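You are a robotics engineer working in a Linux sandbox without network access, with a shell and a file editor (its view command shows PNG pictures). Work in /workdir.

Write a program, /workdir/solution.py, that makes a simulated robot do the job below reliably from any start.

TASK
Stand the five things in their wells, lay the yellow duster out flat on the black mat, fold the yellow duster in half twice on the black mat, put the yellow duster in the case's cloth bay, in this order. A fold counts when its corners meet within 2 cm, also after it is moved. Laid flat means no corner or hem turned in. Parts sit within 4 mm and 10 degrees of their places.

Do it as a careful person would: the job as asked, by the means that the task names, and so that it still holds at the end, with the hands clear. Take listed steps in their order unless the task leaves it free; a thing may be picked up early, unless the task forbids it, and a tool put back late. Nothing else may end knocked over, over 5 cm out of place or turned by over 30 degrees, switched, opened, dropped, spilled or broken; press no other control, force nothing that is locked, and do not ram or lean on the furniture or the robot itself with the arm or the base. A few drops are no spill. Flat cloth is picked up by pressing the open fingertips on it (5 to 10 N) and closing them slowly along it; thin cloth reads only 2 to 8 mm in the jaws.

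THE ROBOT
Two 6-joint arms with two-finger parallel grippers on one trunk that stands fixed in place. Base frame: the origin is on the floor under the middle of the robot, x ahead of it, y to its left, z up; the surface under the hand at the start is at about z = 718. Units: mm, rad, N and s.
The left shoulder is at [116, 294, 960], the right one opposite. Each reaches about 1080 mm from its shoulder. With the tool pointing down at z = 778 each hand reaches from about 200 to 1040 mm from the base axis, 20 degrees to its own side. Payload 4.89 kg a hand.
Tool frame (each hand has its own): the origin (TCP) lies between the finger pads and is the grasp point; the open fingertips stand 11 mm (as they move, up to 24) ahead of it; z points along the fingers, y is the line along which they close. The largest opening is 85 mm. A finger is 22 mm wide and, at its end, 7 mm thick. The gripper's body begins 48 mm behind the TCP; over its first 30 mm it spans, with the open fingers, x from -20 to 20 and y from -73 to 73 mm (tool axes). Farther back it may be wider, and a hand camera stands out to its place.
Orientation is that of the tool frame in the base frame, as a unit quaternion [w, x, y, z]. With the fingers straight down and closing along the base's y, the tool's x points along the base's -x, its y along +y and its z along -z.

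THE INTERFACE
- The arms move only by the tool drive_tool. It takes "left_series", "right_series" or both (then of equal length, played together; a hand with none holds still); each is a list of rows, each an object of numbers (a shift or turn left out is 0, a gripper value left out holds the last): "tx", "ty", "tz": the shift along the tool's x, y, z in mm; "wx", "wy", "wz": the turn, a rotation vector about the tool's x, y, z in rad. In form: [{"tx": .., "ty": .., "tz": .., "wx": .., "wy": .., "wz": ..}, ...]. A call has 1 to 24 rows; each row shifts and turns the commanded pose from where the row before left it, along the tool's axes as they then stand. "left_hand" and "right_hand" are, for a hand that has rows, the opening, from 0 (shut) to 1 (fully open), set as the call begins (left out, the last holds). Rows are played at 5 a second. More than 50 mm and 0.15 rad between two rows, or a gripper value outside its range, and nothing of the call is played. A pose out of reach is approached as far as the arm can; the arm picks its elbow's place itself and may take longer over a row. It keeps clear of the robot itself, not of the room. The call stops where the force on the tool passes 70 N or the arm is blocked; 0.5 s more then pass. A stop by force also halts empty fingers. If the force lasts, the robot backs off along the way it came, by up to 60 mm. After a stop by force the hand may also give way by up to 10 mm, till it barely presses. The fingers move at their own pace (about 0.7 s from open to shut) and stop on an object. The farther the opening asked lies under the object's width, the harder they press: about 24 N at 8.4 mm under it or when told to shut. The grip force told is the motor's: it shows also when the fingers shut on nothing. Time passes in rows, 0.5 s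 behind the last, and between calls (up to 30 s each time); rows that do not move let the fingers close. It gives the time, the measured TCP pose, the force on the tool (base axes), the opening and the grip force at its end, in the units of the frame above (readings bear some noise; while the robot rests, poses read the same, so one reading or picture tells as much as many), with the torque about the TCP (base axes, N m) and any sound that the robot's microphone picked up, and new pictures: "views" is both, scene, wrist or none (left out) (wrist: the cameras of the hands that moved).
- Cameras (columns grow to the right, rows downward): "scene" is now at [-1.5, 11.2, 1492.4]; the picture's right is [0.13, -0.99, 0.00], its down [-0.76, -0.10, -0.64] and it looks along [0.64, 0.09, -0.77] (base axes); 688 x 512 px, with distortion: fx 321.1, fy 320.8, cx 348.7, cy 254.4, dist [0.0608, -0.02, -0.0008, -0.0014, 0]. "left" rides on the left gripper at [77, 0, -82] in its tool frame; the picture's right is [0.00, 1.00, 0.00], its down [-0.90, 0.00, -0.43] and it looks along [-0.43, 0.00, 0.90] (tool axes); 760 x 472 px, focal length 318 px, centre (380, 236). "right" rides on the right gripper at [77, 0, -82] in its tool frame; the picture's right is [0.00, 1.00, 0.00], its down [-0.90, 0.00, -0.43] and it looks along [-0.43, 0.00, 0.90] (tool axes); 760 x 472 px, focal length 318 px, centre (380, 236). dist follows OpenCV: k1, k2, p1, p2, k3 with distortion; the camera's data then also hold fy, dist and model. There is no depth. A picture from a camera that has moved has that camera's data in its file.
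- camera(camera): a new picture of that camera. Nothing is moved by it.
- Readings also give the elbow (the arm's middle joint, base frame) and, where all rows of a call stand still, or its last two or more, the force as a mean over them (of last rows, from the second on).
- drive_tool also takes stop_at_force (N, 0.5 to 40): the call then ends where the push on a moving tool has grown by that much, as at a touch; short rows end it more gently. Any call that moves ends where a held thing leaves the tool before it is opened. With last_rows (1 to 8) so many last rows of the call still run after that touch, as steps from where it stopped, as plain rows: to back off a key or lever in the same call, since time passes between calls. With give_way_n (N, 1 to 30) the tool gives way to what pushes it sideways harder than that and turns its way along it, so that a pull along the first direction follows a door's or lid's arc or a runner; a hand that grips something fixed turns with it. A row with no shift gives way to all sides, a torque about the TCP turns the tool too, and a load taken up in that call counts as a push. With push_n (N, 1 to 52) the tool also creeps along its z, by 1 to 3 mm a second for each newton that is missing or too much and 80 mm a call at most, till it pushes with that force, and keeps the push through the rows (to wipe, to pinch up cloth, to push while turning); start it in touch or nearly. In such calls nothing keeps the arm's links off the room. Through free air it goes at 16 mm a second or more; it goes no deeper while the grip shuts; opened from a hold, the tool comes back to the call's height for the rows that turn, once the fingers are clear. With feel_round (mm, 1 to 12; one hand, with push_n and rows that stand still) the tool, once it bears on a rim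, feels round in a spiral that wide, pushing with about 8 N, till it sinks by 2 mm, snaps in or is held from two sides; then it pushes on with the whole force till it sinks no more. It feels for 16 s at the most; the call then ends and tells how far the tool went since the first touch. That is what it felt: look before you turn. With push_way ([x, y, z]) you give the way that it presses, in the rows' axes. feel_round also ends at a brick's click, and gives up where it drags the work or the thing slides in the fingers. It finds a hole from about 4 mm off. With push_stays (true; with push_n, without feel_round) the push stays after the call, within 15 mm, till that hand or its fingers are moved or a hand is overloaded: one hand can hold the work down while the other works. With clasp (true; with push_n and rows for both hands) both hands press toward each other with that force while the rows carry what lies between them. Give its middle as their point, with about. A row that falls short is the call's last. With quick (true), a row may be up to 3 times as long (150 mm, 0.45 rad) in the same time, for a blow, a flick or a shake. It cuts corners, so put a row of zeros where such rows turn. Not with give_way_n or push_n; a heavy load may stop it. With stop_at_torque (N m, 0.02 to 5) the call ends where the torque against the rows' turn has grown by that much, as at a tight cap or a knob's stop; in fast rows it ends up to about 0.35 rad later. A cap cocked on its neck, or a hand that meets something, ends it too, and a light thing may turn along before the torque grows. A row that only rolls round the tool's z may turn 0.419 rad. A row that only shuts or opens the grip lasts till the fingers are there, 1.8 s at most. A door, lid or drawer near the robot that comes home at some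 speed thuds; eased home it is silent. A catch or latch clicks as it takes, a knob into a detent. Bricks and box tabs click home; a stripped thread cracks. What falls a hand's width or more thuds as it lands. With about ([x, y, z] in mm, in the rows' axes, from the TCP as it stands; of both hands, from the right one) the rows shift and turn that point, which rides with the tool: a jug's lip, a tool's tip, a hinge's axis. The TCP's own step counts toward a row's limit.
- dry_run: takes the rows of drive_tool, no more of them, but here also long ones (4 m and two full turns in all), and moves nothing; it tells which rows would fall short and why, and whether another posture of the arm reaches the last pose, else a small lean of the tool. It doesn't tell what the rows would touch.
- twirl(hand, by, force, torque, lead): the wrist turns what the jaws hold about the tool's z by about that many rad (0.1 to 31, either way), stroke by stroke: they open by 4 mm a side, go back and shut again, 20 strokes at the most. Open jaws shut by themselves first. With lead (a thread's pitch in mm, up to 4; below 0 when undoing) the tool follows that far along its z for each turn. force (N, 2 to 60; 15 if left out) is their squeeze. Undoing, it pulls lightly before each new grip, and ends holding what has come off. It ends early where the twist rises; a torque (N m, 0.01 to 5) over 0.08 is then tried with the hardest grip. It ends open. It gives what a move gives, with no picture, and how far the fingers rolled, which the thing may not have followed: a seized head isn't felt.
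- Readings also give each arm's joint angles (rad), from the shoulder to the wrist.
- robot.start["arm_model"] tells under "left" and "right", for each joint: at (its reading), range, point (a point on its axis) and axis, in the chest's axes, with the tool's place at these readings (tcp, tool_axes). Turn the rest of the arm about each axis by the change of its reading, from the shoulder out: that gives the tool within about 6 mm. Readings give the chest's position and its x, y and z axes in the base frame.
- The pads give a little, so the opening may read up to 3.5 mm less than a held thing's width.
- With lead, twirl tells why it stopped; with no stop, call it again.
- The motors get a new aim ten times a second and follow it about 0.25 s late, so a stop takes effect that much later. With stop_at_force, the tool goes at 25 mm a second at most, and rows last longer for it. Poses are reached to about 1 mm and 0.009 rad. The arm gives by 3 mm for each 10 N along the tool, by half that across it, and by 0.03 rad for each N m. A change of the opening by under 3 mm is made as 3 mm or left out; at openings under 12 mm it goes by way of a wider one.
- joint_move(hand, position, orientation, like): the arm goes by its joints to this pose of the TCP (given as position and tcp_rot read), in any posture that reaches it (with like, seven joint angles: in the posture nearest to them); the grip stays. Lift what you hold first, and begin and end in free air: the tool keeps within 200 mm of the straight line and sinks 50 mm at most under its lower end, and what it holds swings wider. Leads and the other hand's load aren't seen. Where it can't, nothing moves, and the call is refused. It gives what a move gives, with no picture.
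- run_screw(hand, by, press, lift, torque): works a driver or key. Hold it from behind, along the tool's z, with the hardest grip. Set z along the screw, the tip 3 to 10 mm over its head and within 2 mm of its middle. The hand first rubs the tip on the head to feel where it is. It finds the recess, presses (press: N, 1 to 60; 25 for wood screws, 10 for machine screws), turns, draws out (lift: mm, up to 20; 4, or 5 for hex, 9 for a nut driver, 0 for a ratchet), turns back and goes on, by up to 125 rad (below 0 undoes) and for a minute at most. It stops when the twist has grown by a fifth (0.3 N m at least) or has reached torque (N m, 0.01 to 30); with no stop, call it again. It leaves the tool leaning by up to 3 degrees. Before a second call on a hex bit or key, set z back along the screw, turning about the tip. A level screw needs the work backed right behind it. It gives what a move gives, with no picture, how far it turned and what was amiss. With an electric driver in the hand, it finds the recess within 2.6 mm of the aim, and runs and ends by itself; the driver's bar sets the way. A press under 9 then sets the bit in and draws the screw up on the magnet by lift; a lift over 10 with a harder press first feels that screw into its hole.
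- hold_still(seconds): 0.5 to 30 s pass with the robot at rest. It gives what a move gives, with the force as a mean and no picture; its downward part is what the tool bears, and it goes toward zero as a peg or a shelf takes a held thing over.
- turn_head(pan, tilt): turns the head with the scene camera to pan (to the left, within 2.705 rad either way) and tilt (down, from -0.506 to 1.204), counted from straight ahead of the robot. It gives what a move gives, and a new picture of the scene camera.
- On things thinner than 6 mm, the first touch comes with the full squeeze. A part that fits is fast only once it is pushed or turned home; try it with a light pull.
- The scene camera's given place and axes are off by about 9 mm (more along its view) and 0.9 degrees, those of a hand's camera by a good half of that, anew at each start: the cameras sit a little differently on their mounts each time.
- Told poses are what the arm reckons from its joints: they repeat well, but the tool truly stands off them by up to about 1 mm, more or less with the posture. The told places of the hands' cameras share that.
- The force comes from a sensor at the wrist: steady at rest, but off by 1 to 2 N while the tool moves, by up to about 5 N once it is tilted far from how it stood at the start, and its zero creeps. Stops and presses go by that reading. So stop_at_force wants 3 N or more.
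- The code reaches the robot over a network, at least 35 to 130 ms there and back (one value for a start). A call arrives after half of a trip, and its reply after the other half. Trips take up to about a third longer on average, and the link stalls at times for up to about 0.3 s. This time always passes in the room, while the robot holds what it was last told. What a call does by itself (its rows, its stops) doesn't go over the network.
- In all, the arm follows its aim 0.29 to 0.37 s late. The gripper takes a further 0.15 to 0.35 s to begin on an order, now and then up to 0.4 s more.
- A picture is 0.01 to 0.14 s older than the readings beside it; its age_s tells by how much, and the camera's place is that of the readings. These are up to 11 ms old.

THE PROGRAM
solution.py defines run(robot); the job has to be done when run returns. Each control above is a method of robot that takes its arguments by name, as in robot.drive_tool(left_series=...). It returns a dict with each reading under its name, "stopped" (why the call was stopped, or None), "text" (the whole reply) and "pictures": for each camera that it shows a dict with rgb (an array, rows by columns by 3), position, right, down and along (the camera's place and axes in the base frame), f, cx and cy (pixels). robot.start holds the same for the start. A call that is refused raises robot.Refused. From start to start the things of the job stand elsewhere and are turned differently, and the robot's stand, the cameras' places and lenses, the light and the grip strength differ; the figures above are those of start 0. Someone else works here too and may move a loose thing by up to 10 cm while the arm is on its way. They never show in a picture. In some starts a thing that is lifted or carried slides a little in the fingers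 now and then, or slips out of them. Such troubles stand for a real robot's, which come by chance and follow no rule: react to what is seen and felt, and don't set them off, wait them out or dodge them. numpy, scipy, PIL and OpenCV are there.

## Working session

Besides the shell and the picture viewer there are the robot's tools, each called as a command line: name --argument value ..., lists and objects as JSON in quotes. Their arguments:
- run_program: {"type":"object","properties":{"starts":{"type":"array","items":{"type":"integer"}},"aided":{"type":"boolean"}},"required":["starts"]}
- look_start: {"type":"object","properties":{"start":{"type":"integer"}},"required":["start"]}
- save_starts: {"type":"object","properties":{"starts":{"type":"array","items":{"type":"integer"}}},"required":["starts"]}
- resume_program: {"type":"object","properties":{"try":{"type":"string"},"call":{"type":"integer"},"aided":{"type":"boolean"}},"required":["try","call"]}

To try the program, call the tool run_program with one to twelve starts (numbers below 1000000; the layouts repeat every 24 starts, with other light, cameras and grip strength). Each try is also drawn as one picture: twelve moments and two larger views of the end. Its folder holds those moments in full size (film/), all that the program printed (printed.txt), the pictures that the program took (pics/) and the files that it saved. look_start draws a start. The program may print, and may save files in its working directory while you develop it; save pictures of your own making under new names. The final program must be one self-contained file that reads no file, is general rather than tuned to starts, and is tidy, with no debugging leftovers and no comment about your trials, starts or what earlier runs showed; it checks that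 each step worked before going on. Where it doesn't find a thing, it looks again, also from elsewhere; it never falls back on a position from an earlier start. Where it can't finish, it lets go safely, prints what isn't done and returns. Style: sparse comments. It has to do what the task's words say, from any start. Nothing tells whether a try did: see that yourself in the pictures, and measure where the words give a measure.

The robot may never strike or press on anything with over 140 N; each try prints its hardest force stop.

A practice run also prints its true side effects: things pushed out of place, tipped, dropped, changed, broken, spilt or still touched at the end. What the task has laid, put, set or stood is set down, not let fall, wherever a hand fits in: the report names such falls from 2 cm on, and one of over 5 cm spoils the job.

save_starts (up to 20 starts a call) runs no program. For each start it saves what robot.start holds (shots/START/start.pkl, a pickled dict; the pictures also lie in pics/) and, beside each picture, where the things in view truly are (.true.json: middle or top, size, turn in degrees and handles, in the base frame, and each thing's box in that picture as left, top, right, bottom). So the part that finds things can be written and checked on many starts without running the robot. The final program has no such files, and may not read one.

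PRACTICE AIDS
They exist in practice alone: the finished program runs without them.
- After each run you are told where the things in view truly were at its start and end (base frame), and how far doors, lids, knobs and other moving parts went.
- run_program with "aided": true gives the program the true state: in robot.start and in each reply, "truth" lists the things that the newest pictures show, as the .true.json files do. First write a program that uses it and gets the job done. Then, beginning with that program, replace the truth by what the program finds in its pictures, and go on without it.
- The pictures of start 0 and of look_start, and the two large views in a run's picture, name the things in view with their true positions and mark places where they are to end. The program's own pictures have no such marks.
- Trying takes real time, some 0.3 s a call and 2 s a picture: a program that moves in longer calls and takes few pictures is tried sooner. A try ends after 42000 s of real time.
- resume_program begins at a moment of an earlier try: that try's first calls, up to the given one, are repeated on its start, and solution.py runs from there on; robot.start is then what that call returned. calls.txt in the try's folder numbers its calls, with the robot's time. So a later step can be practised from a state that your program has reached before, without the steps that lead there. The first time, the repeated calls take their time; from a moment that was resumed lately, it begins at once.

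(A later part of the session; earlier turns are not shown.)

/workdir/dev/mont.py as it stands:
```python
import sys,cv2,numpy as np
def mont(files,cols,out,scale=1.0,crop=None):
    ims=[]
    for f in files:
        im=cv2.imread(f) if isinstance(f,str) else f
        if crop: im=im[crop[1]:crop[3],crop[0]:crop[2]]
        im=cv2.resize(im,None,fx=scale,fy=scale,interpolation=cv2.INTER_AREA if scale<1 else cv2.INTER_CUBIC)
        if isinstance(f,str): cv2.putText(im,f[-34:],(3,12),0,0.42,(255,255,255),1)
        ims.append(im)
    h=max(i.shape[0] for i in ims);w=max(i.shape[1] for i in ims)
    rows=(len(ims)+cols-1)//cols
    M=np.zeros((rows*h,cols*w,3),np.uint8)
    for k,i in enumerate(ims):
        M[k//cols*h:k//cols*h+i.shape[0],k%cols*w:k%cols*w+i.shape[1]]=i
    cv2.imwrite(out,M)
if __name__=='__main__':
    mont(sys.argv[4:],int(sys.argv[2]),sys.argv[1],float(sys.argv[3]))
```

View /workdir/dev/m1.png

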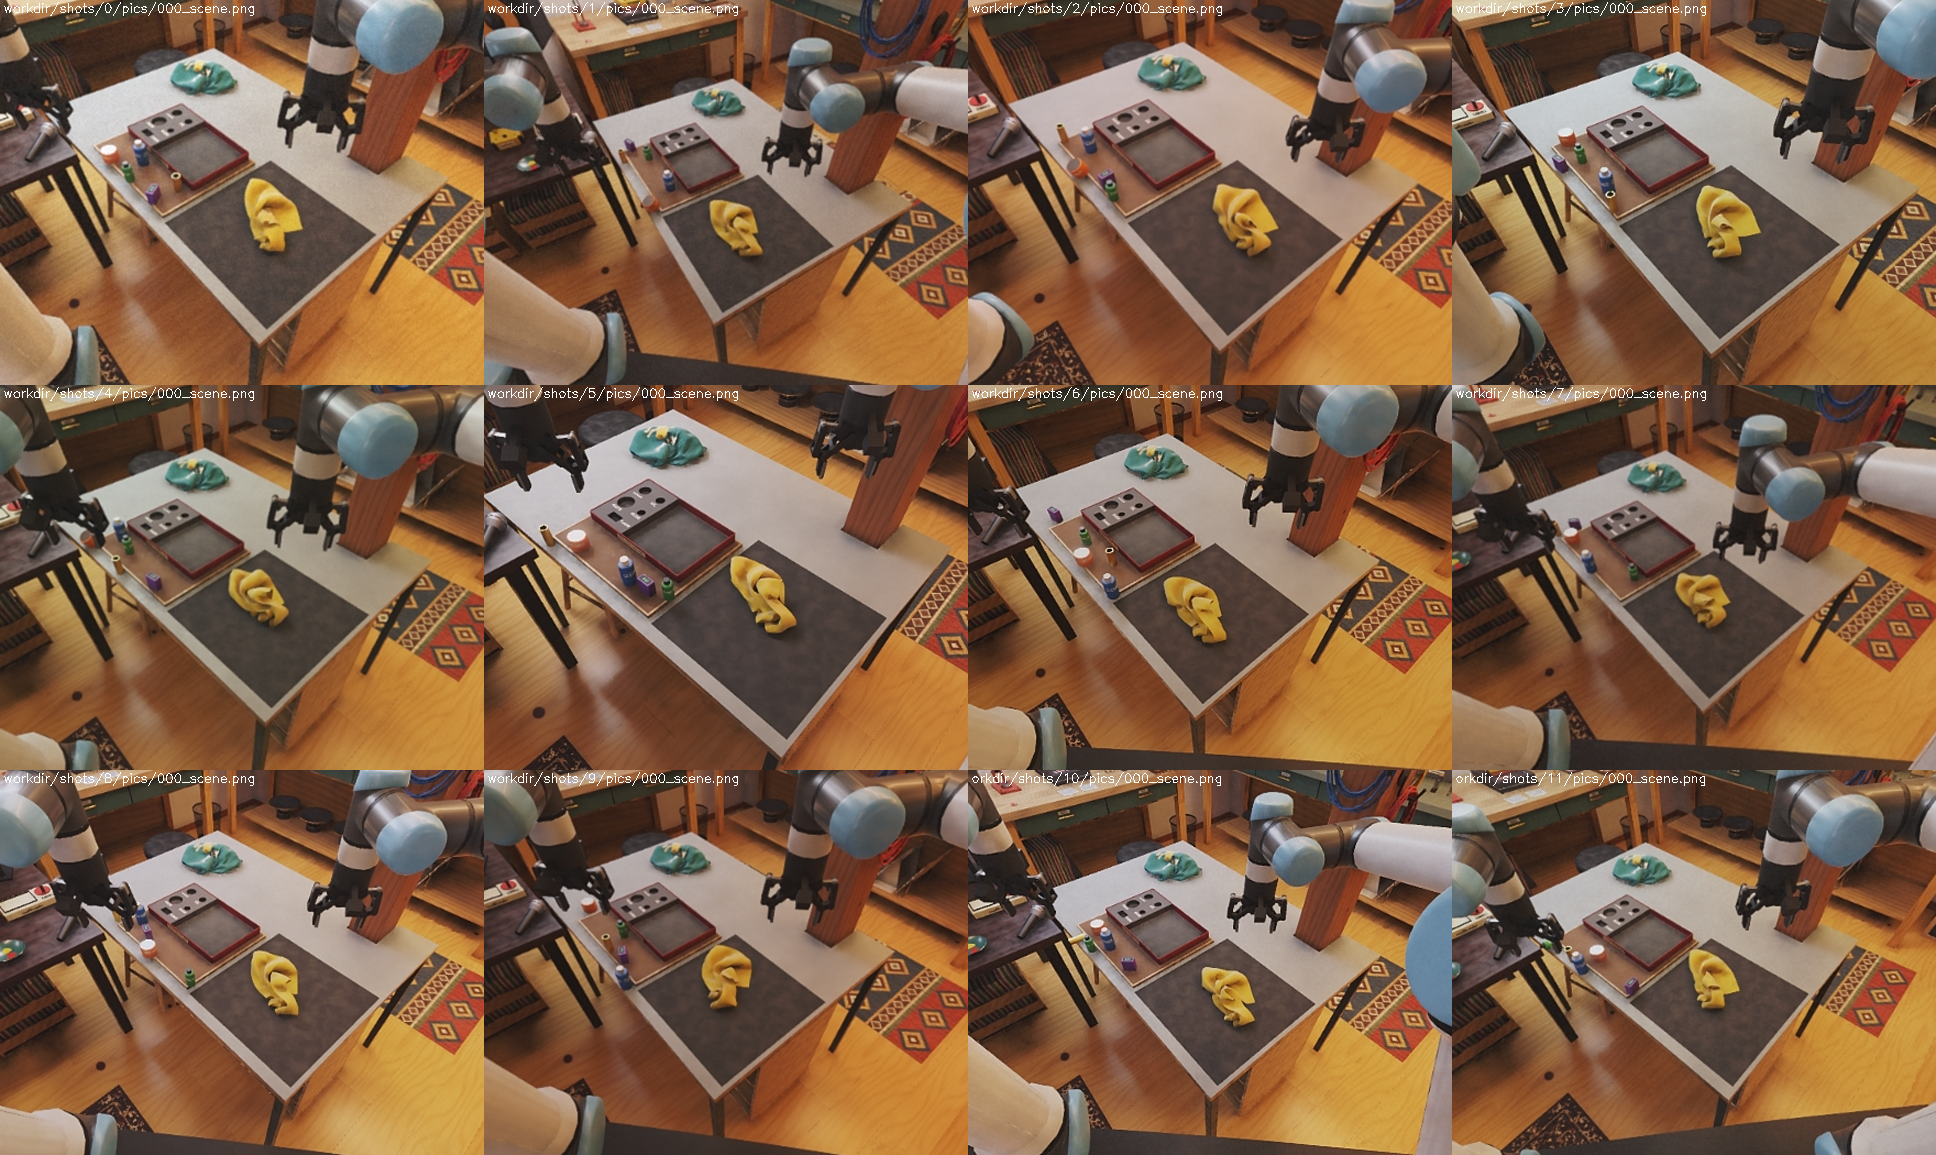

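View /workdir/dev/m2.png

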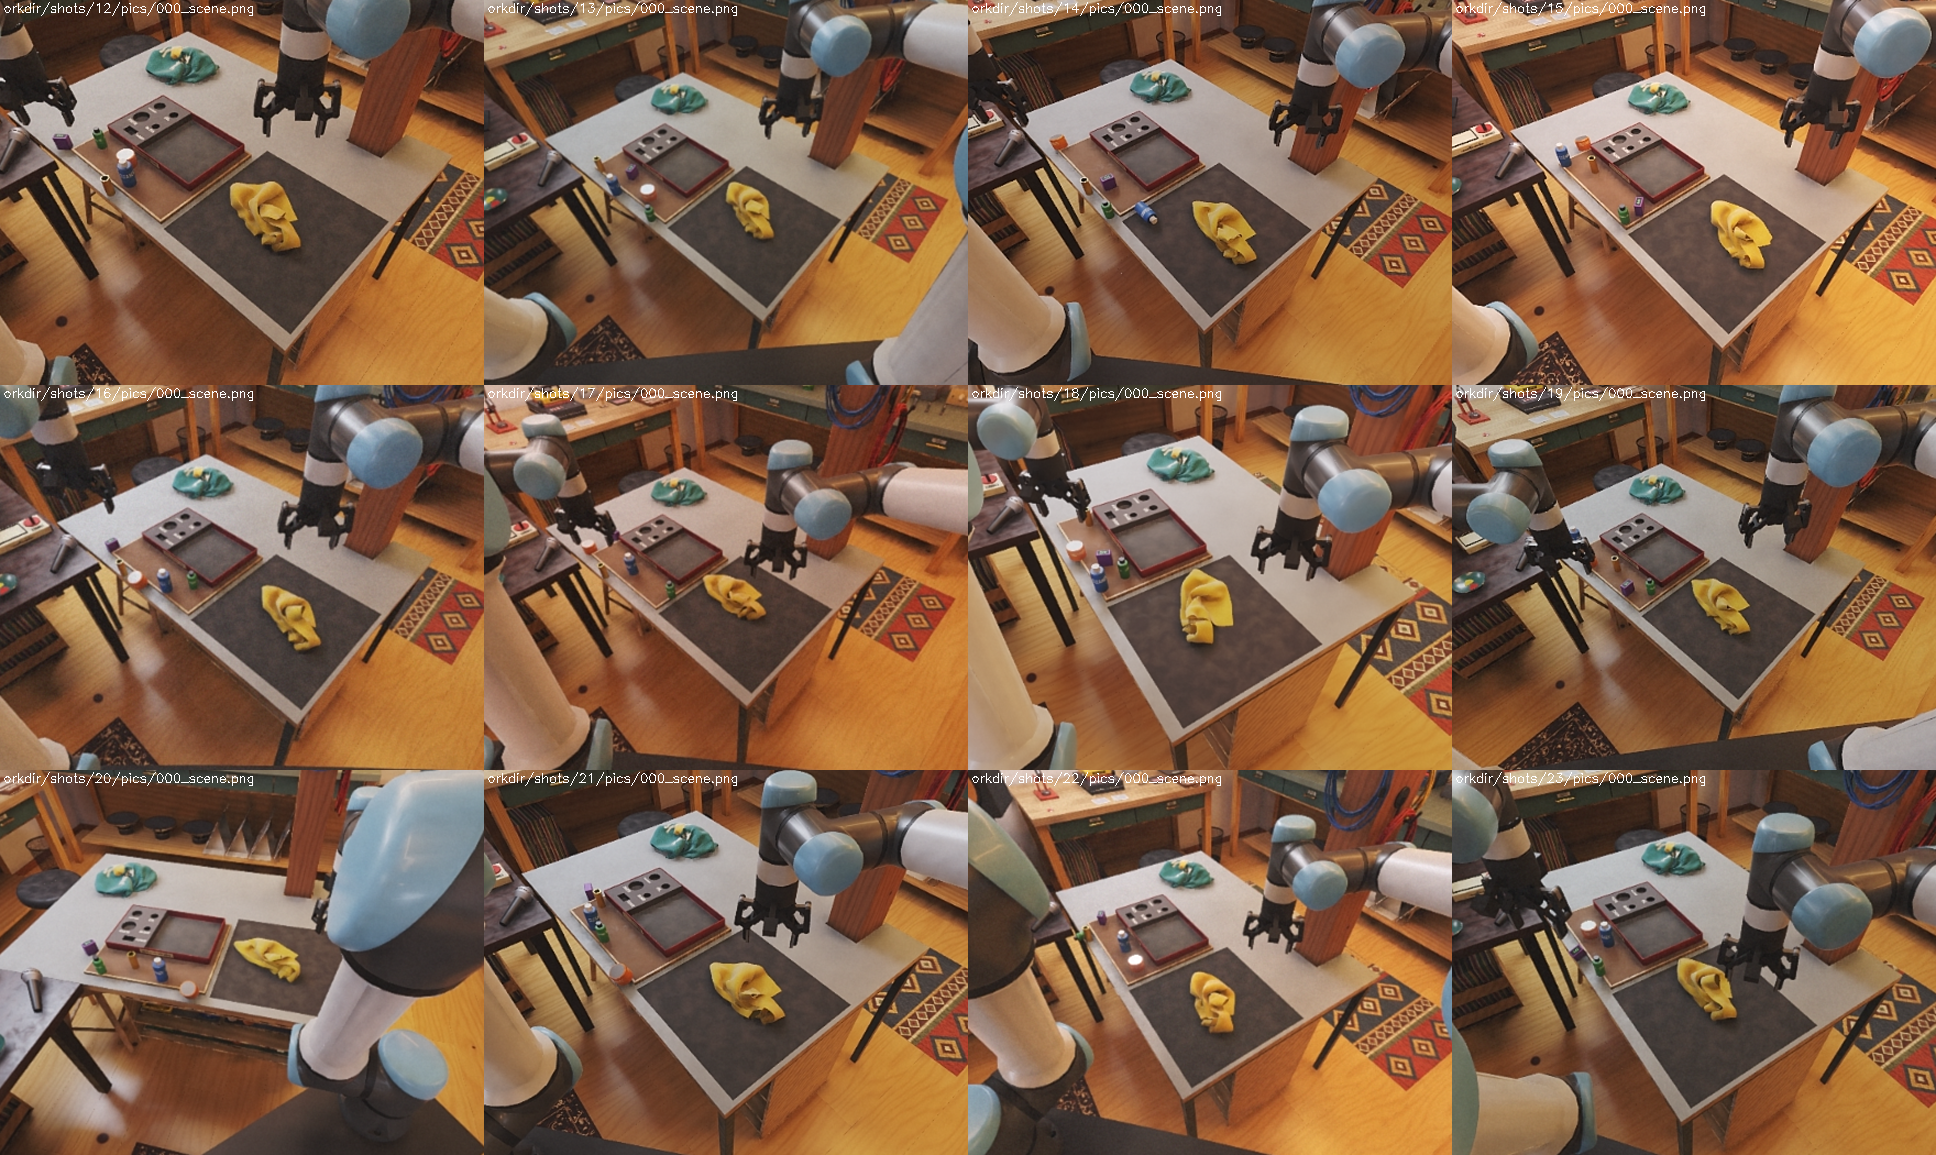

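```bash
cd /workdir && python3 - <<'E'
import json,pickle,numpy as np
for i in list(range(24)):
    T={}
    for c in ['scene','left','right']:
        for t in json.load(open(f'/workdir/shots/{i}/pics/000_{c}.true.json'))['things']: T[t['name']]=t
    b=T["case's cloth bay"];a=np.radians(b['yaw']);R=np.array([[np.cos(a),np.sin(a)],[-np.sin(a),np.cos(a)]])
    f=lambda p:(R@(np.array(p[:2])-b['top'][:2])).round().astype(int).tolist()
    s=f"{i} bay{[int(x) for x in b['top']]} {b['yaw']:.0f} "
    for n in ['brass slide','fret paste tin','pocket tuner','gloss cleaner bottle','string oil bottle']:
        if n in T:
            t=T[n]; s+=f" {n[:3]}{f(t['centre'])}"+(f"TILT{t['tilt']}" if t['tilt'] else '')
    for n in ['black mat','care case','care case job board']:
        if n in T and i in(17,18): s+=f" {n}{f(T[n].get('top',T[n].get('centre')))}"
    print(s.replace(', ',','))
E
```

```text
0 bay[895,266,735] -131  bra[84,-143] fre[-174,-225] poc[71,-218] glo[-90,-157] str[-49,-228]
1 bay[908,249,739] -141  bra[-219,-250] fre[97,-256]TILT20 poc[-268,-197] glo[51,-160] str[-165,-158]
2 bay[894,159,734] -139  bra[-262,-217] fre[-99,-253]TILT22 poc[5,-209] glo[-167,-173] str[64,-227]
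3 bay[926,280,745] -133  bra[107,-224] fre[-261,-183] poc[-160,-258] glo[34,-198] str[-140,-195]
4 bay[910,259,744] -130  bra[-82,-253] fre[-270,-252]TILT26 poc[61,-214] glo[-214,-160] str[-134,-182]
5 bay[831,114,733] -133  bra[-265,-251] fre[-185,-205] poc[80,-185] glo[19,-195] str[132,-161]
6 bay[874,249,738] -136  bra[25,-156] fre[-44,-222] poc[-319,-189] glo[140,-226] str[-116,-173]
7 bay[876,209,743] -135  bra[-322,-226] fre[-235,-204] poc[-308,-156] glo[-48,-235] str[88,-146]
8 bay[880,196,734] -130  bra[-312,-215] fre[-69,-235] poc[-138,-192] glo[-221,-162] str[136,-219]
9 bay[864,318,739] -132  bra[-54,-221] fre[-325,-166] poc[22,-207] glo[117,-259] str[-86,-149]
10 bay[883,241,741] -136  bra[-195,-273]TILT91 fre[-180,-188] poc[66,-199] glo[-73,-201] str[-116,-256]
11 bay[865,61,730] -138  bra[-140,-251] fre[-70,-184] poc[135,-205] glo[-71,-259] str[-244,-269]TILT66
12 bay[862,174,739] -131  bra[-51,-260] fre[-98,-160] poc[-312,-239] glo[-31,-205] str[-220,-165]
13 bay[868,83,731] -136  bra[-239,-229] fre[8,-196] poc[-119,-170] glo[-110,-257] str[84,-254]
14 bay[862,305,744] -132  bra[-21,-257] fre[-302,-219]TILT17 poc[13,-195] glo[196,-173]TILT90 str[111,-258]
15 bay[909,187,744] -133  bra[-149,-164] fre[-305,-115]TILT16 poc[112,-165] glo[-253,-218] str[115,-223]
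16 bay[875,115,737] -132  bra[-165,-264] fre[-82,-262]TILT17 poc[-295,-216] glo[9,-216] str[66,-151]
17 bay[903,281,739] -129  bra[-132,-266] fre[-309,-226] poc[-304,-110] glo[-64,-185] str[139,-163] black mat[365,-30] care case[-70,-1] care case job board[-69,-59]
18 bay[883,355,744] -135  bra[-214,-146] fre[-81,-237] poc[-1,-177] glo[90,-228] str[80,-152] black mat[365,-34] care case[-70,-1] care case job board[-70,-59]
19 bay[879,7,734] -141  bra[-70,-168] fre[-173,-220] poc[48,-210] glo[-319,-181] str[108,-156]
20 bay[862,-320,744] -133  bra[-121,-178] fre[95,-250]TILT26 poc[-306,-135] glo[-14,-208] str[-217,-224]
21 bay[864,343,738] -130  bra[-226,-146] fre[103,-254]TILT20 poc[-313,-145]TILT90 glo[-141,-211] str[-70,-218]
22 bay[876,363,739] -135  bra[-178,-262] fre[82,-174] poc[-243,-177] glo[-30,-168] str[-204,-280]TILT90
23 bay[847,421,733] -129  fre[-116,-189] poc[-32,-264]TILT29 glo[-39,-159] str[71,-237]
```

```bash
cd /workdir
cat > solution.py <<'E'
import numpy as np, pickle, time, os, sys
from scipy.spatial.transform import Rotation as Rot

def run(robot):
    print(os.getcwd(), os.listdir('.'))
    S={'r':robot.start}
    def pose(h):
        q=S['r'][h+'_tcp_rot']
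        return np.array(S['r'][h+'_position']), Rot.from_quat([q[1],q[2],q[3],q[0]]).as_matrix()
    def ori(yaw,lean=0):
        return (Rot.from_euler('z',yaw,degrees=True)*Rot.from_euler('y',180-lean,degrees=True)).as_matrix()
    def go(h,p,R,**kw):
        p0,R0=pose(h);p=np.array(p,float)
        w=Rot.from_matrix(R0.T@R).as_rotvec()
        n=int(max(np.linalg.norm(p-p0)/45,np.linalg.norm(w)/0.14))+1
        rows=[]
        for i in range(n):
            Ri=R0@Rot.from_rotvec(w*i/n).as_matrix()
            t=Ri.T@(p-p0)/n
            rows.append(dict(zip(['tx','ty','tz','wx','wy','wz'],map(float,[*t,*(w/n)]))))
        t0=time.time()
        S['r']=robot.drive_tool(**{h+'_series':rows},**kw)
        print(h,p,pose(h)[0],S['r']['stopped'],S['r']['time_s'],round(time.time()-t0,1),S['r'][h+'_joint angles'])
        return S['r']
    log=[robot.start]
    def shot(h):
        t0=time.time()
        r=robot.camera(camera=h);log.append(r)
        print('pic',round(time.time()-t0,1),list(r.keys()))
    print(go('right',[700,0,1000],ori(0,-25),right_hand=0.0)['text']);shot('right')
    go('right',[600,-200,1000],ori(0,0),right_hand=1.0)
    go('left',[850,400,950],ori(0,0));shot('left')
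    go('left',[950,400,880],ori(0,0));shot('left')
    go('left',[1020,400,850],ori(0,20));shot('left')
    go('left',[940,400,900],ori(-45,0));shot('left')
    go('left',[940,400,900],ori(-135,0));shot('left')
    go('left',[820,400,900],ori(-41,0));shot('left')
    go('left',[800,420,880],ori(-41,20));shot('left')
    print(robot.dry_run(left_series=[{'tx':-600}]))
    print(log[-1]['text'])
    print(log[3]['truth'])
    pickle.dump(log,open('log.pkl','wb'))
E
```

```text
(no output)
```

run_program --starts '[0]' --aided true

```text
start 0: the program ran to its end; ended at 20 s after 18 calls; force stops 0; side effects: none; picture: runs/003_start0/film.png
truly, at the start (base frame, mm): brass slide middle [732.0, 296.0, 760.0], turned -53.0 degrees; fret paste tin middle [839.0, 545.0, 750.0], turned -25.0 degrees; pocket tuner middle [684.0, 355.0, 753.0], turned -10.0 degrees; gloss cleaner bottle middle [836.0, 437.0, 772.0], turned -57.0 degrees; string oil bottle middle [755.0, 453.0, 764.0], turned 154.0 degrees; yellow duster middle [658.0, 19.0, 735.0], its own corners [[586.0, -24.0, 719.0], [665.0, 39.0, 719.0], [799.0, 54.0, 719.0], [643.0, -82.0, 719.0]], 31% lying open; case's cloth bay top [895.0, 266.0, 735.0], turned -131.0 degrees
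truly, at the end (base frame, mm): brass slide middle [732.0, 296.0, 760.0], turned -53.0 degrees; fret paste tin middle [839.0, 545.0, 750.0], turned -25.0 degrees; pocket tuner middle [684.0, 355.0, 753.0], turned -10.0 degrees; gloss cleaner bottle middle [836.0, 437.0, 772.0], turned -57.0 degrees; string oil bottle middle [755.0, 453.0, 764.0], turned 154.0 degrees; yellow duster middle [658.0, 19.0, 735.0], its own corners [[586.0, -24.0, 719.0], [665.0, 39.0, 719.0], [799.0, 54.0, 719.0], [643.0, -82.0, 719.0]], 31% lying open; black mat top [631.0, 11.0, 718.0], turned 49.0 degrees; case's cloth bay top [895.0, 266.0, 735.0], turned -131.0 degrees; care case job board middle [897.0, 357.0, 724.0], turned -131.0 degrees; care case middle [941.0, 319.0, 746.0], turned -131.0 degrees; hand microphone middle [838.0, 764.0, 772.0], turned 53.0 degrees; coiled lead middle [940.0, -381.0, 1128.0], turned -41.0 degrees; coiled lead middle [923.0, -248.0, 1278.0], turned -131.0 degrees
': [378.0, 230.0, 32.0], 'yaw': -131.0, 'tilt': 0, 'foot_top_z': [730.0, 762.0]}, {'name': 'hand microphone', 'centre': [838.0, 764.0, 772.0], 'size': [50.0, 50.0, 162.0], 'yaw': 53.0, 'tilt': 84, 'foot_top_z': [735.0, 810.0]}, {'name': 'coiled lead', 'centre': [940.0, -381.0, 1128.0], 'size': [165.0, 197.0, 25.0], 'yaw': -41.0, 'tilt': 90, 'foot_top_z': [1029.0, 1226.0]}, {'name': 'coiled lead', 'centre': [923.0, -248.0, 1278.0], 'size': [165.0, 197.0, 25.0], 'yaw': -131.0, 'tilt': 90, 'foot_top_z': [1179.0, 1376.0]}], 'pictures': {}}
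taken
[{'name': 'brass slide', 'centre': [732.0, 296.0, 760.0], 'size': [24.0, 24.0, 60.0], 'yaw': -53.0, 'tilt': 0, 'foot_top_z': [730.0, 790.0]}, {'name': 'fret paste tin', 'centre': [839.0, 545.0, 750.0], 'size': [52.0, 52.0, 40.0], 'yaw': -25.0, 'tilt': 0, 'foot_top_z': [730.0, 770.0]}, {'name': 'pocket tuner', 'centre': [684.0, 355.0, 753.0], 'size': [42.0, 24.0, 46.0], 'yaw': -10.0, 'tilt': 0, 'foot_top_z': [730.0, 776.0]}, {'name': 'gloss cleaner bottle', 'centre': [836.0, 437.0, 772.0], 'size': [38.0, 38.0, 85.0], 'yaw': -57.0, 'tilt': 0, 'foot_top_z': [730.0, 815.0]}, {'name': 'string oil bottle', 'centre': [755.0, 453.0, 764.0], 'size': [29.0, 29.0, 68.0], 'yaw': 154.0, 'tilt': 0, 'foot_top_z': [730.0, 798.0]}, {'name': 'yellow duster', 'centre': [658.0, 19.0, 735.0], 'corners': [[544.0, 6.0, 737.0], [643.0, -82.0, 719.0], [804.0, 24.0, 727.0], [808.0, 85.0, 733.0]], 'top_z': 774.0, 'own_corners': [[586.0, -24.0, 719.0], [665.0, 39.0, 719.0], [799.0, 54.0, 719.0], [643.0, -82.0, 719.0]], 'lies_open': 0.31}, {'name': 'black mat', 'top': [631.0, 11.0, 718.0], 'size': [420.0, 420.0], 'yaw': 49.0}, {'name': "case's cloth bay", 'top': [895.0, 266.0, 735.0], 'size': [226.0, 218.0], 'yaw': -131.0}, {'name': 'care case', 'centre': [941.0, 319.0, 746.0], 'size': [378.0, 230.0, 32.0], 'yaw': -131.0, 'tilt': 0, 'foot_top_z': [730.0, 762.0]}, {'name': 'care case job board', 'centre': [897.0, 357.0, 724.0], 'size': [420.0, 360.0, 12.0], 'yaw': -131.0, 'tilt': 0, 'foot_top_z': [718.0, 730.0]}, {'name': 'hand microphone', 'centre': [838.0, 764.0, 772.0], 'size': [50.0, 50.0, 162.0], 'yaw': 53.0, 'tilt': 84, 'foot_top_z': [735.0, 810.0]}, {'name': 'coiled lead', 'centre': [940.0, -381.0, 1128.0], 'size': [165.0, 197.0, 25.0], 'yaw': -41.0, 'tilt': 90, 'foot_top_z': [1029.0, 1226.0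]}, {'name': 'coiled lead', 'centre': [923.0, -248.0, 1278.0], 'size': [165.0, 197.0, 25.0], 'yaw': -131.0, 'tilt': 90, 'foot_top_z': [1179.0, 1376.0]}]
```

```bash
cd /workdir; ls runs/003_start0 runs/003_start0/*/; cut -c1-330 runs/003_start0/printed.txt | grep -v '^pic' | head -48; grep '^pic' runs/003_start0/printed.txt | head -1; head -5 runs/003_start0/calls.txt | cut -c1-200; python3 dev/mont.py dev/m1.png 2 1 $(ls runs/003_start0/pics/*.png | tail -8)
```

```text
runs/003_start0:
calls.txt
film
film.png
log.pkl
pics
printed.txt
solution.py

runs/003_start0/film/:
00_0s.png
01_0s.png
02_7s.png
03_7s.png
04_7s.png
05_12s.png
06_12s.png
07_18s.png
08_18s.png
09_18s.png
10_20s.png
11_20s.png

runs/003_start0/pics/:
000_left.json
000_left.png
000_right.json
000_right.png
000_scene.json
000_scene.png
002_right.json
002_right.png
006_left.json
006_left.png
008_left.json
008_left.png
010_left.json
010_left.png
013_left.json
013_left.png
015_left.json
015_left.png
018_left.json
018_left.png
020_left.json
020_left.png
/workdir/runs/003_start0 ['.link', 'solution.py', 'printed.txt', 'pics']
right [ 700.    0. 1000.] [ 6.995e+02 -1.000e-01  9.998e+02] None 2.3 1.6 [0.358, 1.059, 0.0, 0.278, 0.92, 1.424, 0.325]
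time_s: 2.3
left_position: [584.2, 507.6, 1033.1]
left_tcp_rot: [0.0, 0.0, 1.0, 0.0]
left_force: [0.2, -1.0, -0.5]
left_ft_torque: [0.14, 0.02, -0.01]
left_width: 85.0
left_grip_force: 0.1
left_joint angles: [-0.421, 0.087, 0.0, 1.763, 1.85, 1.571, -0.421]
left_elbow: [97.1, 429.0, 1383.0]
right_position: [699.5, -0.1, 999.8]
right_tcp_rot: [-0.219, -0.001, 0.976, -0.001]
right_force: [0.4, 0.8, -1.4]
right_ft_torque: [-0.15, 0.12, 0.07]
right_width: 0.0
right_grip_force: 17.1
right_joint angles: [0.358, 1.059, 0.0, 0.278, 0.92, 1.424, 0.325]
right_elbow: [405.3, -283.9, 1168.1]
right joints allow a turn about the tool's z of: [2.618, -3.316]
chest position: [-0.1, 0.1, 960.1]
chest axes: [[1.0, 0.0, 0.0], [0.0, 1.0, 0.0], [0.0, 0.0, 1.0]]
head pan, tilt: [0.133, 0.873]
right [ 600. -200. 1000.] [ 599.6 -200.   999.2] None 4.2 1.3 [0.155, 0.229, 0.0, 1.688, 1.927, 1.569, 0.155]
left [850. 400. 950.] [849.9 399.8 949.4] None 6.5 1.5 [-0.145, 0.764, 0.0, 0.998, 1.761, 1.571, -0.145]
left [950. 400. 880.] [950.3 400.3 879.9] None 8.1 1.0 [-0.129, 1.155, 0.0, 0.44, 1.592, 1.571, -0.129]
left [1020.  400.  850.] [1019.6  400.2  850.6] None 9.5 0.9 [-0.129, 1.164, 0.0, 0.62, 2.128, 1.531, -0.122]
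left [940. 400. 900.] [939.9 400.2 900.5] None 11.8 1.5 [-0.131, 1.084, 0.0, 0.531, 1.625, 1.566, -0.922]
left [940. 400. 900.] [939.8 400.5 900.1] None 15.0 1.9 [-0.131, 1.1, 0.0, 0.501, 1.595, 1.567, -2.485]
left [820. 400. 900.] [820.3 399.5 900.4] None 18.2 2.0 [-0.148, 0.723, 0.0, 1.203, 1.927, 1.574, -0.862]
left [800. 420. 880.] [800.2 420.  879.7] None 19.7 0.9 [-0.278, 0.613, 0.0, 1.552, 2.356, 1.281, -0.963]
{'stopped': None, 'text': 'left hand would fall short: row 1 (row 1: joint 3 at its end (1 is at the shoulder); short by 307.0 mm and 0.0 rad; no clear posture reaches the last pose from here)', 'left hand would fall short': 'row 1 (row 1: joint 3 at its end (1 is at the shoulder); short by 307.0 mm and 0.0 rad; no clear posture
taken
[{'name': 'brass slide', 'centre': [732.0, 296.0, 760.0], 'size': [24.0, 24.0, 60.0], 'yaw': -53.0, 'tilt': 0, 'foot_top_z': [730.0, 790.0]}, {'name': 'fret paste tin', 'centre': [839.0, 545.0, 750.0], 'size': [52.0, 52.0, 40.0], 'yaw': -25.0, 'tilt': 0, 'foot_top_z': [730.0, 770.0]}, {'name': 'pocket tuner', 'centre': [684.0, 3
pic 0.6 ['stopped', 'text', 'taken', 'truth', 'pictures']
1 2.3 s drive_tool
2 2.4 s camera
3 4.2 s drive_tool
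4 6.5 s drive_tool
5 6.6 s camera
```

View /workdir/dev/m1.png

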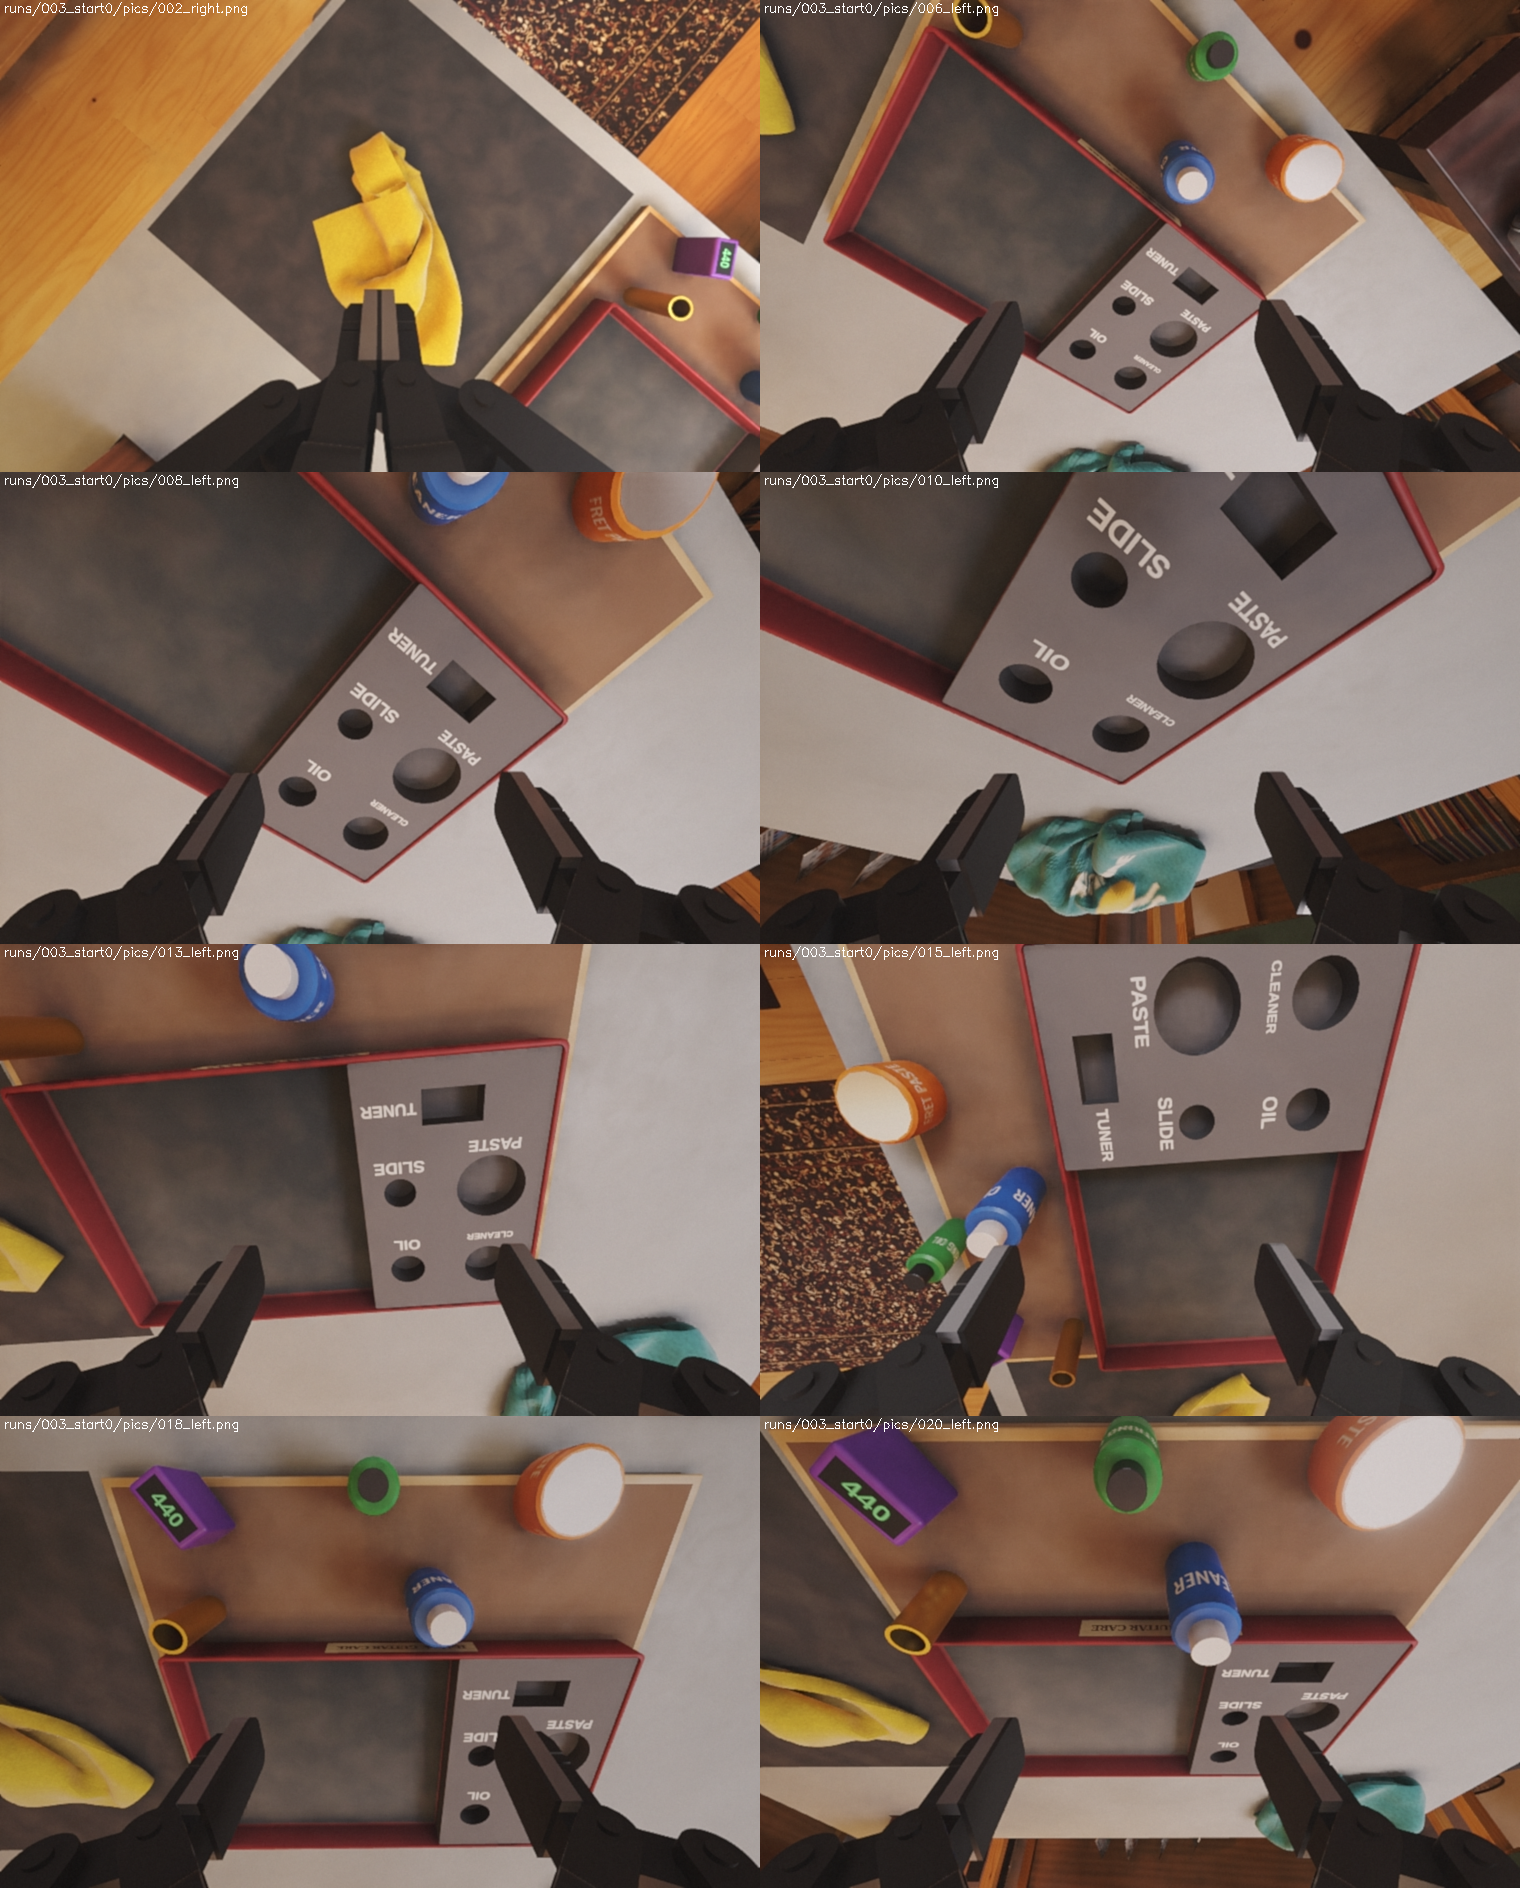

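```bash
cd /workdir && mkdir -p src && cat > src/a_base.py <<'E'
"""Packs the guitar care case: five things into their wells, then the duster, flattened and folded twice."""
import itertools

import cv2
import numpy as np
from scipy import ndimage, optimize
from scipy.spatial.transform import Rotation

HANDS = ("left", "right")
UP = np.array([0.0, 0.0, 1.0])


class Trouble(Exception):
    """A step that could not be carried out."""


# ---------------------------------------------------------------- geometry

def unit(v):
    v = np.asarray(v, float)
    return v / max(np.linalg.norm(v), 1e-9)


def length(v):
    return np.linalg.norm(v, axis=-1)


def turn(rotvec):
    return Rotation.from_rotvec(rotvec).as_matrix()


def rotvec(matrix):
    return Rotation.from_matrix(matrix).as_rotvec()


def heading(angle):
    return np.array([np.cos(angle), np.sin(angle), 0.0])


def bearing(v):
    return np.arctan2(v[1], v[0])


def wrap(angle, period=2 * np.pi):
    return (angle + period / 2) % period - period / 2


def at_height(p, z):
    return np.array([p[0], p[1], z], float)


def tool_axes(along, closing):
    z = unit(along)
    y = unit(closing - z * (closing @ z))
    return np.column_stack([np.cross(y, z), y, z])


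def facing(yaw, lean=0.0):
    """Fingers down and leaning toward yaw, with the camera behind them."""
    return turn(UP * yaw) @ turn([0, np.pi - lean, 0])


# ---------------------------------------------------------------- arms

class Chain:
    """Kinematic model of one arm."""
    JOINTS = [0, 1, 3, 4, 5, 6]

    def __init__(self, model, chest):
        self.zero = np.array(model["at"])[self.JOINTS]
        self.range = np.array(model["range"])[self.JOINTS]
        self.points = np.array(model["point"])[self.JOINTS] + chest
        self.axes = np.array([unit(a) for a in np.array(model["axis"])[self.JOINTS]])
        self.skews = [np.cross(np.eye(3), a) for a in self.axes]
        self.tcp = np.array(model["tcp"]) + chest
        self.tool = Rotation.from_matrix(np.array(model["tool_axes"]).T).as_matrix()
        self.base = self.points[0]

    def forward(self, q):
        rot, shift, points, axes = np.eye(3), np.zeros(3), [], []
        for point, axis, skew, angle in zip(self.points, self.axes, self.skews, q - self.zero):
            points.append(rot @ point + shift)
            axes.append(rot @ axis)
            rot = rot @ (np.eye(3) + np.sin(angle) * skew + (1 - np.cos(angle)) * skew @ skew)
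            shift = points[-1] - rot @ point
        return rot @ self.tcp + shift, rot @ self.tool, np.array(points), np.array(axes)

    def solve(self, p, rot, margin=0.1):
        """Elbow-up joint angles for a pose, or None."""
        lateral = self.axes[1]
        side = (self.points[5] - self.base) @ lateral
        wrist_link = length(self.points[5] - self.points[4])
        upper, fore = [v - lateral * (v @ lateral) for v in np.diff(self.points[1:4], axis=0)]
        wrist = p - rot[:, 2] * length(self.tcp - self.points[5])
        span = length((wrist - self.base)[:2])
        if span < abs(side) + 60:
            return None
        yaw = bearing(wrist - self.base) - np.arcsin(side / span)
        out, across = heading(yaw), heading(yaw + np.pi / 2)
        link = np.cross(rot[:, 2], across)
        if length(link) < 0.3:
            return None
        link = unit(link)
        to_wrist = wrist - link * wrist_link - self.base
        r, z, a, b = to_wrist @ out, to_wrist[2], length(upper), length(fore)
        cosine = (r * r + z * z - a * a - b * b) / (2 * a * b)
        if abs(cosine) > 1:
            return None
        elbow = np.arccos(cosine)
        rise = np.arctan2(z, r) + np.arctan2(b * np.sin(elbow), a + b * cosine)
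        out0 = np.cross(lateral, UP)
        link0 = unit(self.points[5] - self.points[4])
        rise0, fore0, pitch0 = [np.arctan2(v[2], v @ out0) for v in (upper, fore, link0)]

        def about(axis, u, v):
            return np.arctan2(np.cross(u, v) @ axis, u @ v)

        change = [
            wrap(yaw - bearing(out0)) * self.axes[0][2],
            rise0 - rise,
            elbow - (rise0 - fore0),
            np.arctan2(link[2], link @ out) - pitch0 - (rise - elbow - fore0),
            (about(link, across, rot[:, 2]) - about(link0, lateral, self.tool[:, 2])) * (self.axes[4] @ link0),
            (about(rot[:, 2], -link, rot[:, 0]) - about(self.tool[:, 2], -link0, self.tool[:, 0]))
            * (self.axes[5] @ self.tool[:, 2]),
        ]
        q = self.zero + change
        q[5] = wrap(q[5])
        if np.any(q < self.range[:, 0] + margin) or np.any(q > self.range[:, 1] - margin):
            return None
        return q


class Body:
    """The robot, with its latest readings and straight-line moves."""

    def __init__(self, robot):
        self.robot = robot
        self.reading = robot.start
        chest = np.array(robot.start["chest position"])
        self.chain = {h: Chain(robot.start["arm_model"][h], chest) for h in HANDS}

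    def pose(self, hand):
        w, x, y, z = self.reading[hand + "_tcp_rot"]
        return np.array(self.reading[hand + "_position"]), Rotation.from_quat([x, y, z, w]).as_matrix()

    def joints(self, hand):
        return np.array(self.reading[hand + "_joint angles"])[Chain.JOINTS]

    def width(self, hand):
        return self.reading[hand + "_width"]

    def force(self, hand):
        return np.array(self.reading[hand + "_force"])

    def drive(self, **arguments):
        self.reading = self.robot.drive_tool(**arguments)
        return self.reading["stopped"]

    def follow(self, paths, step=45.0, swing=0.14, grip=None, **options):
        """Takes each hand through its poses, all in time with each other. Returns why it stopped early, if so."""
        rows = {h: [] for h in paths}
        last = {h: self.pose(h) for h in paths}
        for goals in zip(*paths.values()):
            legs = {h: (p - last[h][0], rotvec(last[h][1].T @ rot)) for h, (p, rot) in zip(paths, goals)}
            count = int(max(max(length(s) / step, length(w) / swing) for s, w in legs.values())) + 1
            for h, (shift, spin) in legs.items():
                for i in range(count):
                    local = (last[h][1] @ turn(spin * i / count)).T @ shift
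                    values = np.concatenate([local, spin]) / count
                    rows[h].append(dict(zip(("tx", "ty", "tz", "wx", "wy", "wz"), values.tolist())))
            last = dict(zip(paths, goals))
        openings = {h + "_hand": float(np.clip(mm / 85, 0, 1)) for h, mm in (grip or {}).items()}
        for first in range(0, len(next(iter(rows.values()))), 24):
            stopped = self.drive(**{h + "_series": r[first:first + 24] for h, r in rows.items()}, **openings, **options)
            if stopped:
                return stopped
            openings = {}
        return None

    def move(self, hand, p, rot=None, grip=None, **options):
        rot = self.pose(hand)[1] if rot is None else rot
        return self.follow({hand: [(p, rot)]}, grip=None if grip is None else {hand: grip}, **options)

    def jaws(self, openings, rows=1, **options):
        series = {h + "_series": [{"tx": 0.0}] * rows for h in openings}
        return self.drive(**series, **{h + "_hand": float(np.clip(mm / 85, 0, 1)) for h, mm in openings.items()},
                          **options)
E
cat > src/x_exp1.py <<'E'

import pickle,time
def run(robot):
    b=Body(robot);log=[]
    def say(tag,h='right'):
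        r=b.reading
        print(tag,r['time_s'],round(time.time()-T0),r[h+'_position'],r[h+'_force'],r[h+'_width'],r[h+'_grip_force'],r['stopped'])
    def look(c):
        r=robot.camera(camera=c);log.append((r,b.reading))
        d=[t for t in r['truth'] if t['name']=='yellow duster']
        if d: print('   ',d[0]['own_corners'],d[0]['lies_open']);return np.array(d[0]['own_corners'])
    T0=time.time()
    C=look('scene');z=718
    b.move('left',np.array([500,400,900.]),facing(-1.3,0.8))
    c=C[3];inward=unit([0.55,0.8,0])
    p=c+inward*12
    R=facing(bearing(inward)-np.pi/2)
    b.move('right',at_height(p,z+70),R,grip=40);say('above');look('right')
    b.move('right',at_height(p,z+10),R,stop_at_force=4);say('touch');look('right')
    b.jaws({'right':0},rows=6,push_n=6);say('shut');look('right');look('left')
    b.move('right',at_height(p,z+120),R,step=20);say('lift');look('right');look('left')
    b.move('right',at_height(p,z+300),R,step=30);say('lift');look('left')
    b.move('right',at_height(p,z+470),R,step=30);say('lift');look('left');look('scene')
    b.move('right',at_height(p,z+470),facing(1.0),step=30);say('lift');look('left');look('scene')
    b.move('right',np.array([760,0,z+470]),facing(0),step=30);say('lift')
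    b.follow({'right':[(np.array([760,0,z+400]),facing(0)),(np.array([430,0,z+40]),facing(0))]},step=25);say('lay');look('left');look('scene')
    b.jaws({'right':40});
    b.move('right',np.array([430,0,z+140]));
    b.move('right',np.array([680,0,z+330]),facing(0,-0.3));look('right')
    pickle.dump(log,open('log.pkl','wb'))
E
cat src/a_base.py src/x_exp1.py > solution.py
python3 - <<'E'
import pickle,numpy as np
exec(open('/workdir/src/a_base.py').read())
class R: start=pickle.load(open('/workdir/shots/0/start.pkl','rb'))
b=Body(R)
rng=np.random.default_rng(0)
for h in HANDS:
    c=b.chain[h];print(c.solve(*b.pose(h)),b.joints(h));e=[]
    for i in range(200):
        p=np.array([rng.uniform(400,1000),rng.uniform(-500,500),rng.uniform(750,1100)]);rot=facing(rng.uniform(-3,3),rng.uniform(-.5,1))
        q=c.solve(p,rot)
        if q is not None:
            f=c.forward(q);e.append([length(f[0]-p),length(rotvec(f[1].T@rot))])
    print(len(e),np.max(e,0))
print(b.chain['left'].solve(np.array([800,420,880.]),facing(np.radians(-41),np.radians(20))))
print(b.chain['right'].solve(np.array([700,0,1000.]),facing(0,np.radians(-25))))
E
```

```text
[-0.41959383  0.09582179  2.03406159  2.91495306  1.57074948 -0.41957088] [-0.421  0.087  1.763  1.85   1.571 -0.421]
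137 [108.75747819   0.8193793 ]
[0.4075591  0.23487637 1.74523817 2.76666274 1.56944032 0.40731955] [0.408 0.265 1.44  1.705 1.569 0.408]
138 [108.78771874   0.83163234]
[-0.23648233  0.7436585   1.65443322  3.39118076  1.37100016 -0.92237325]
[0.37524666 0.7590149  1.02603214 2.16144651 1.46079966 0.34266357]
```

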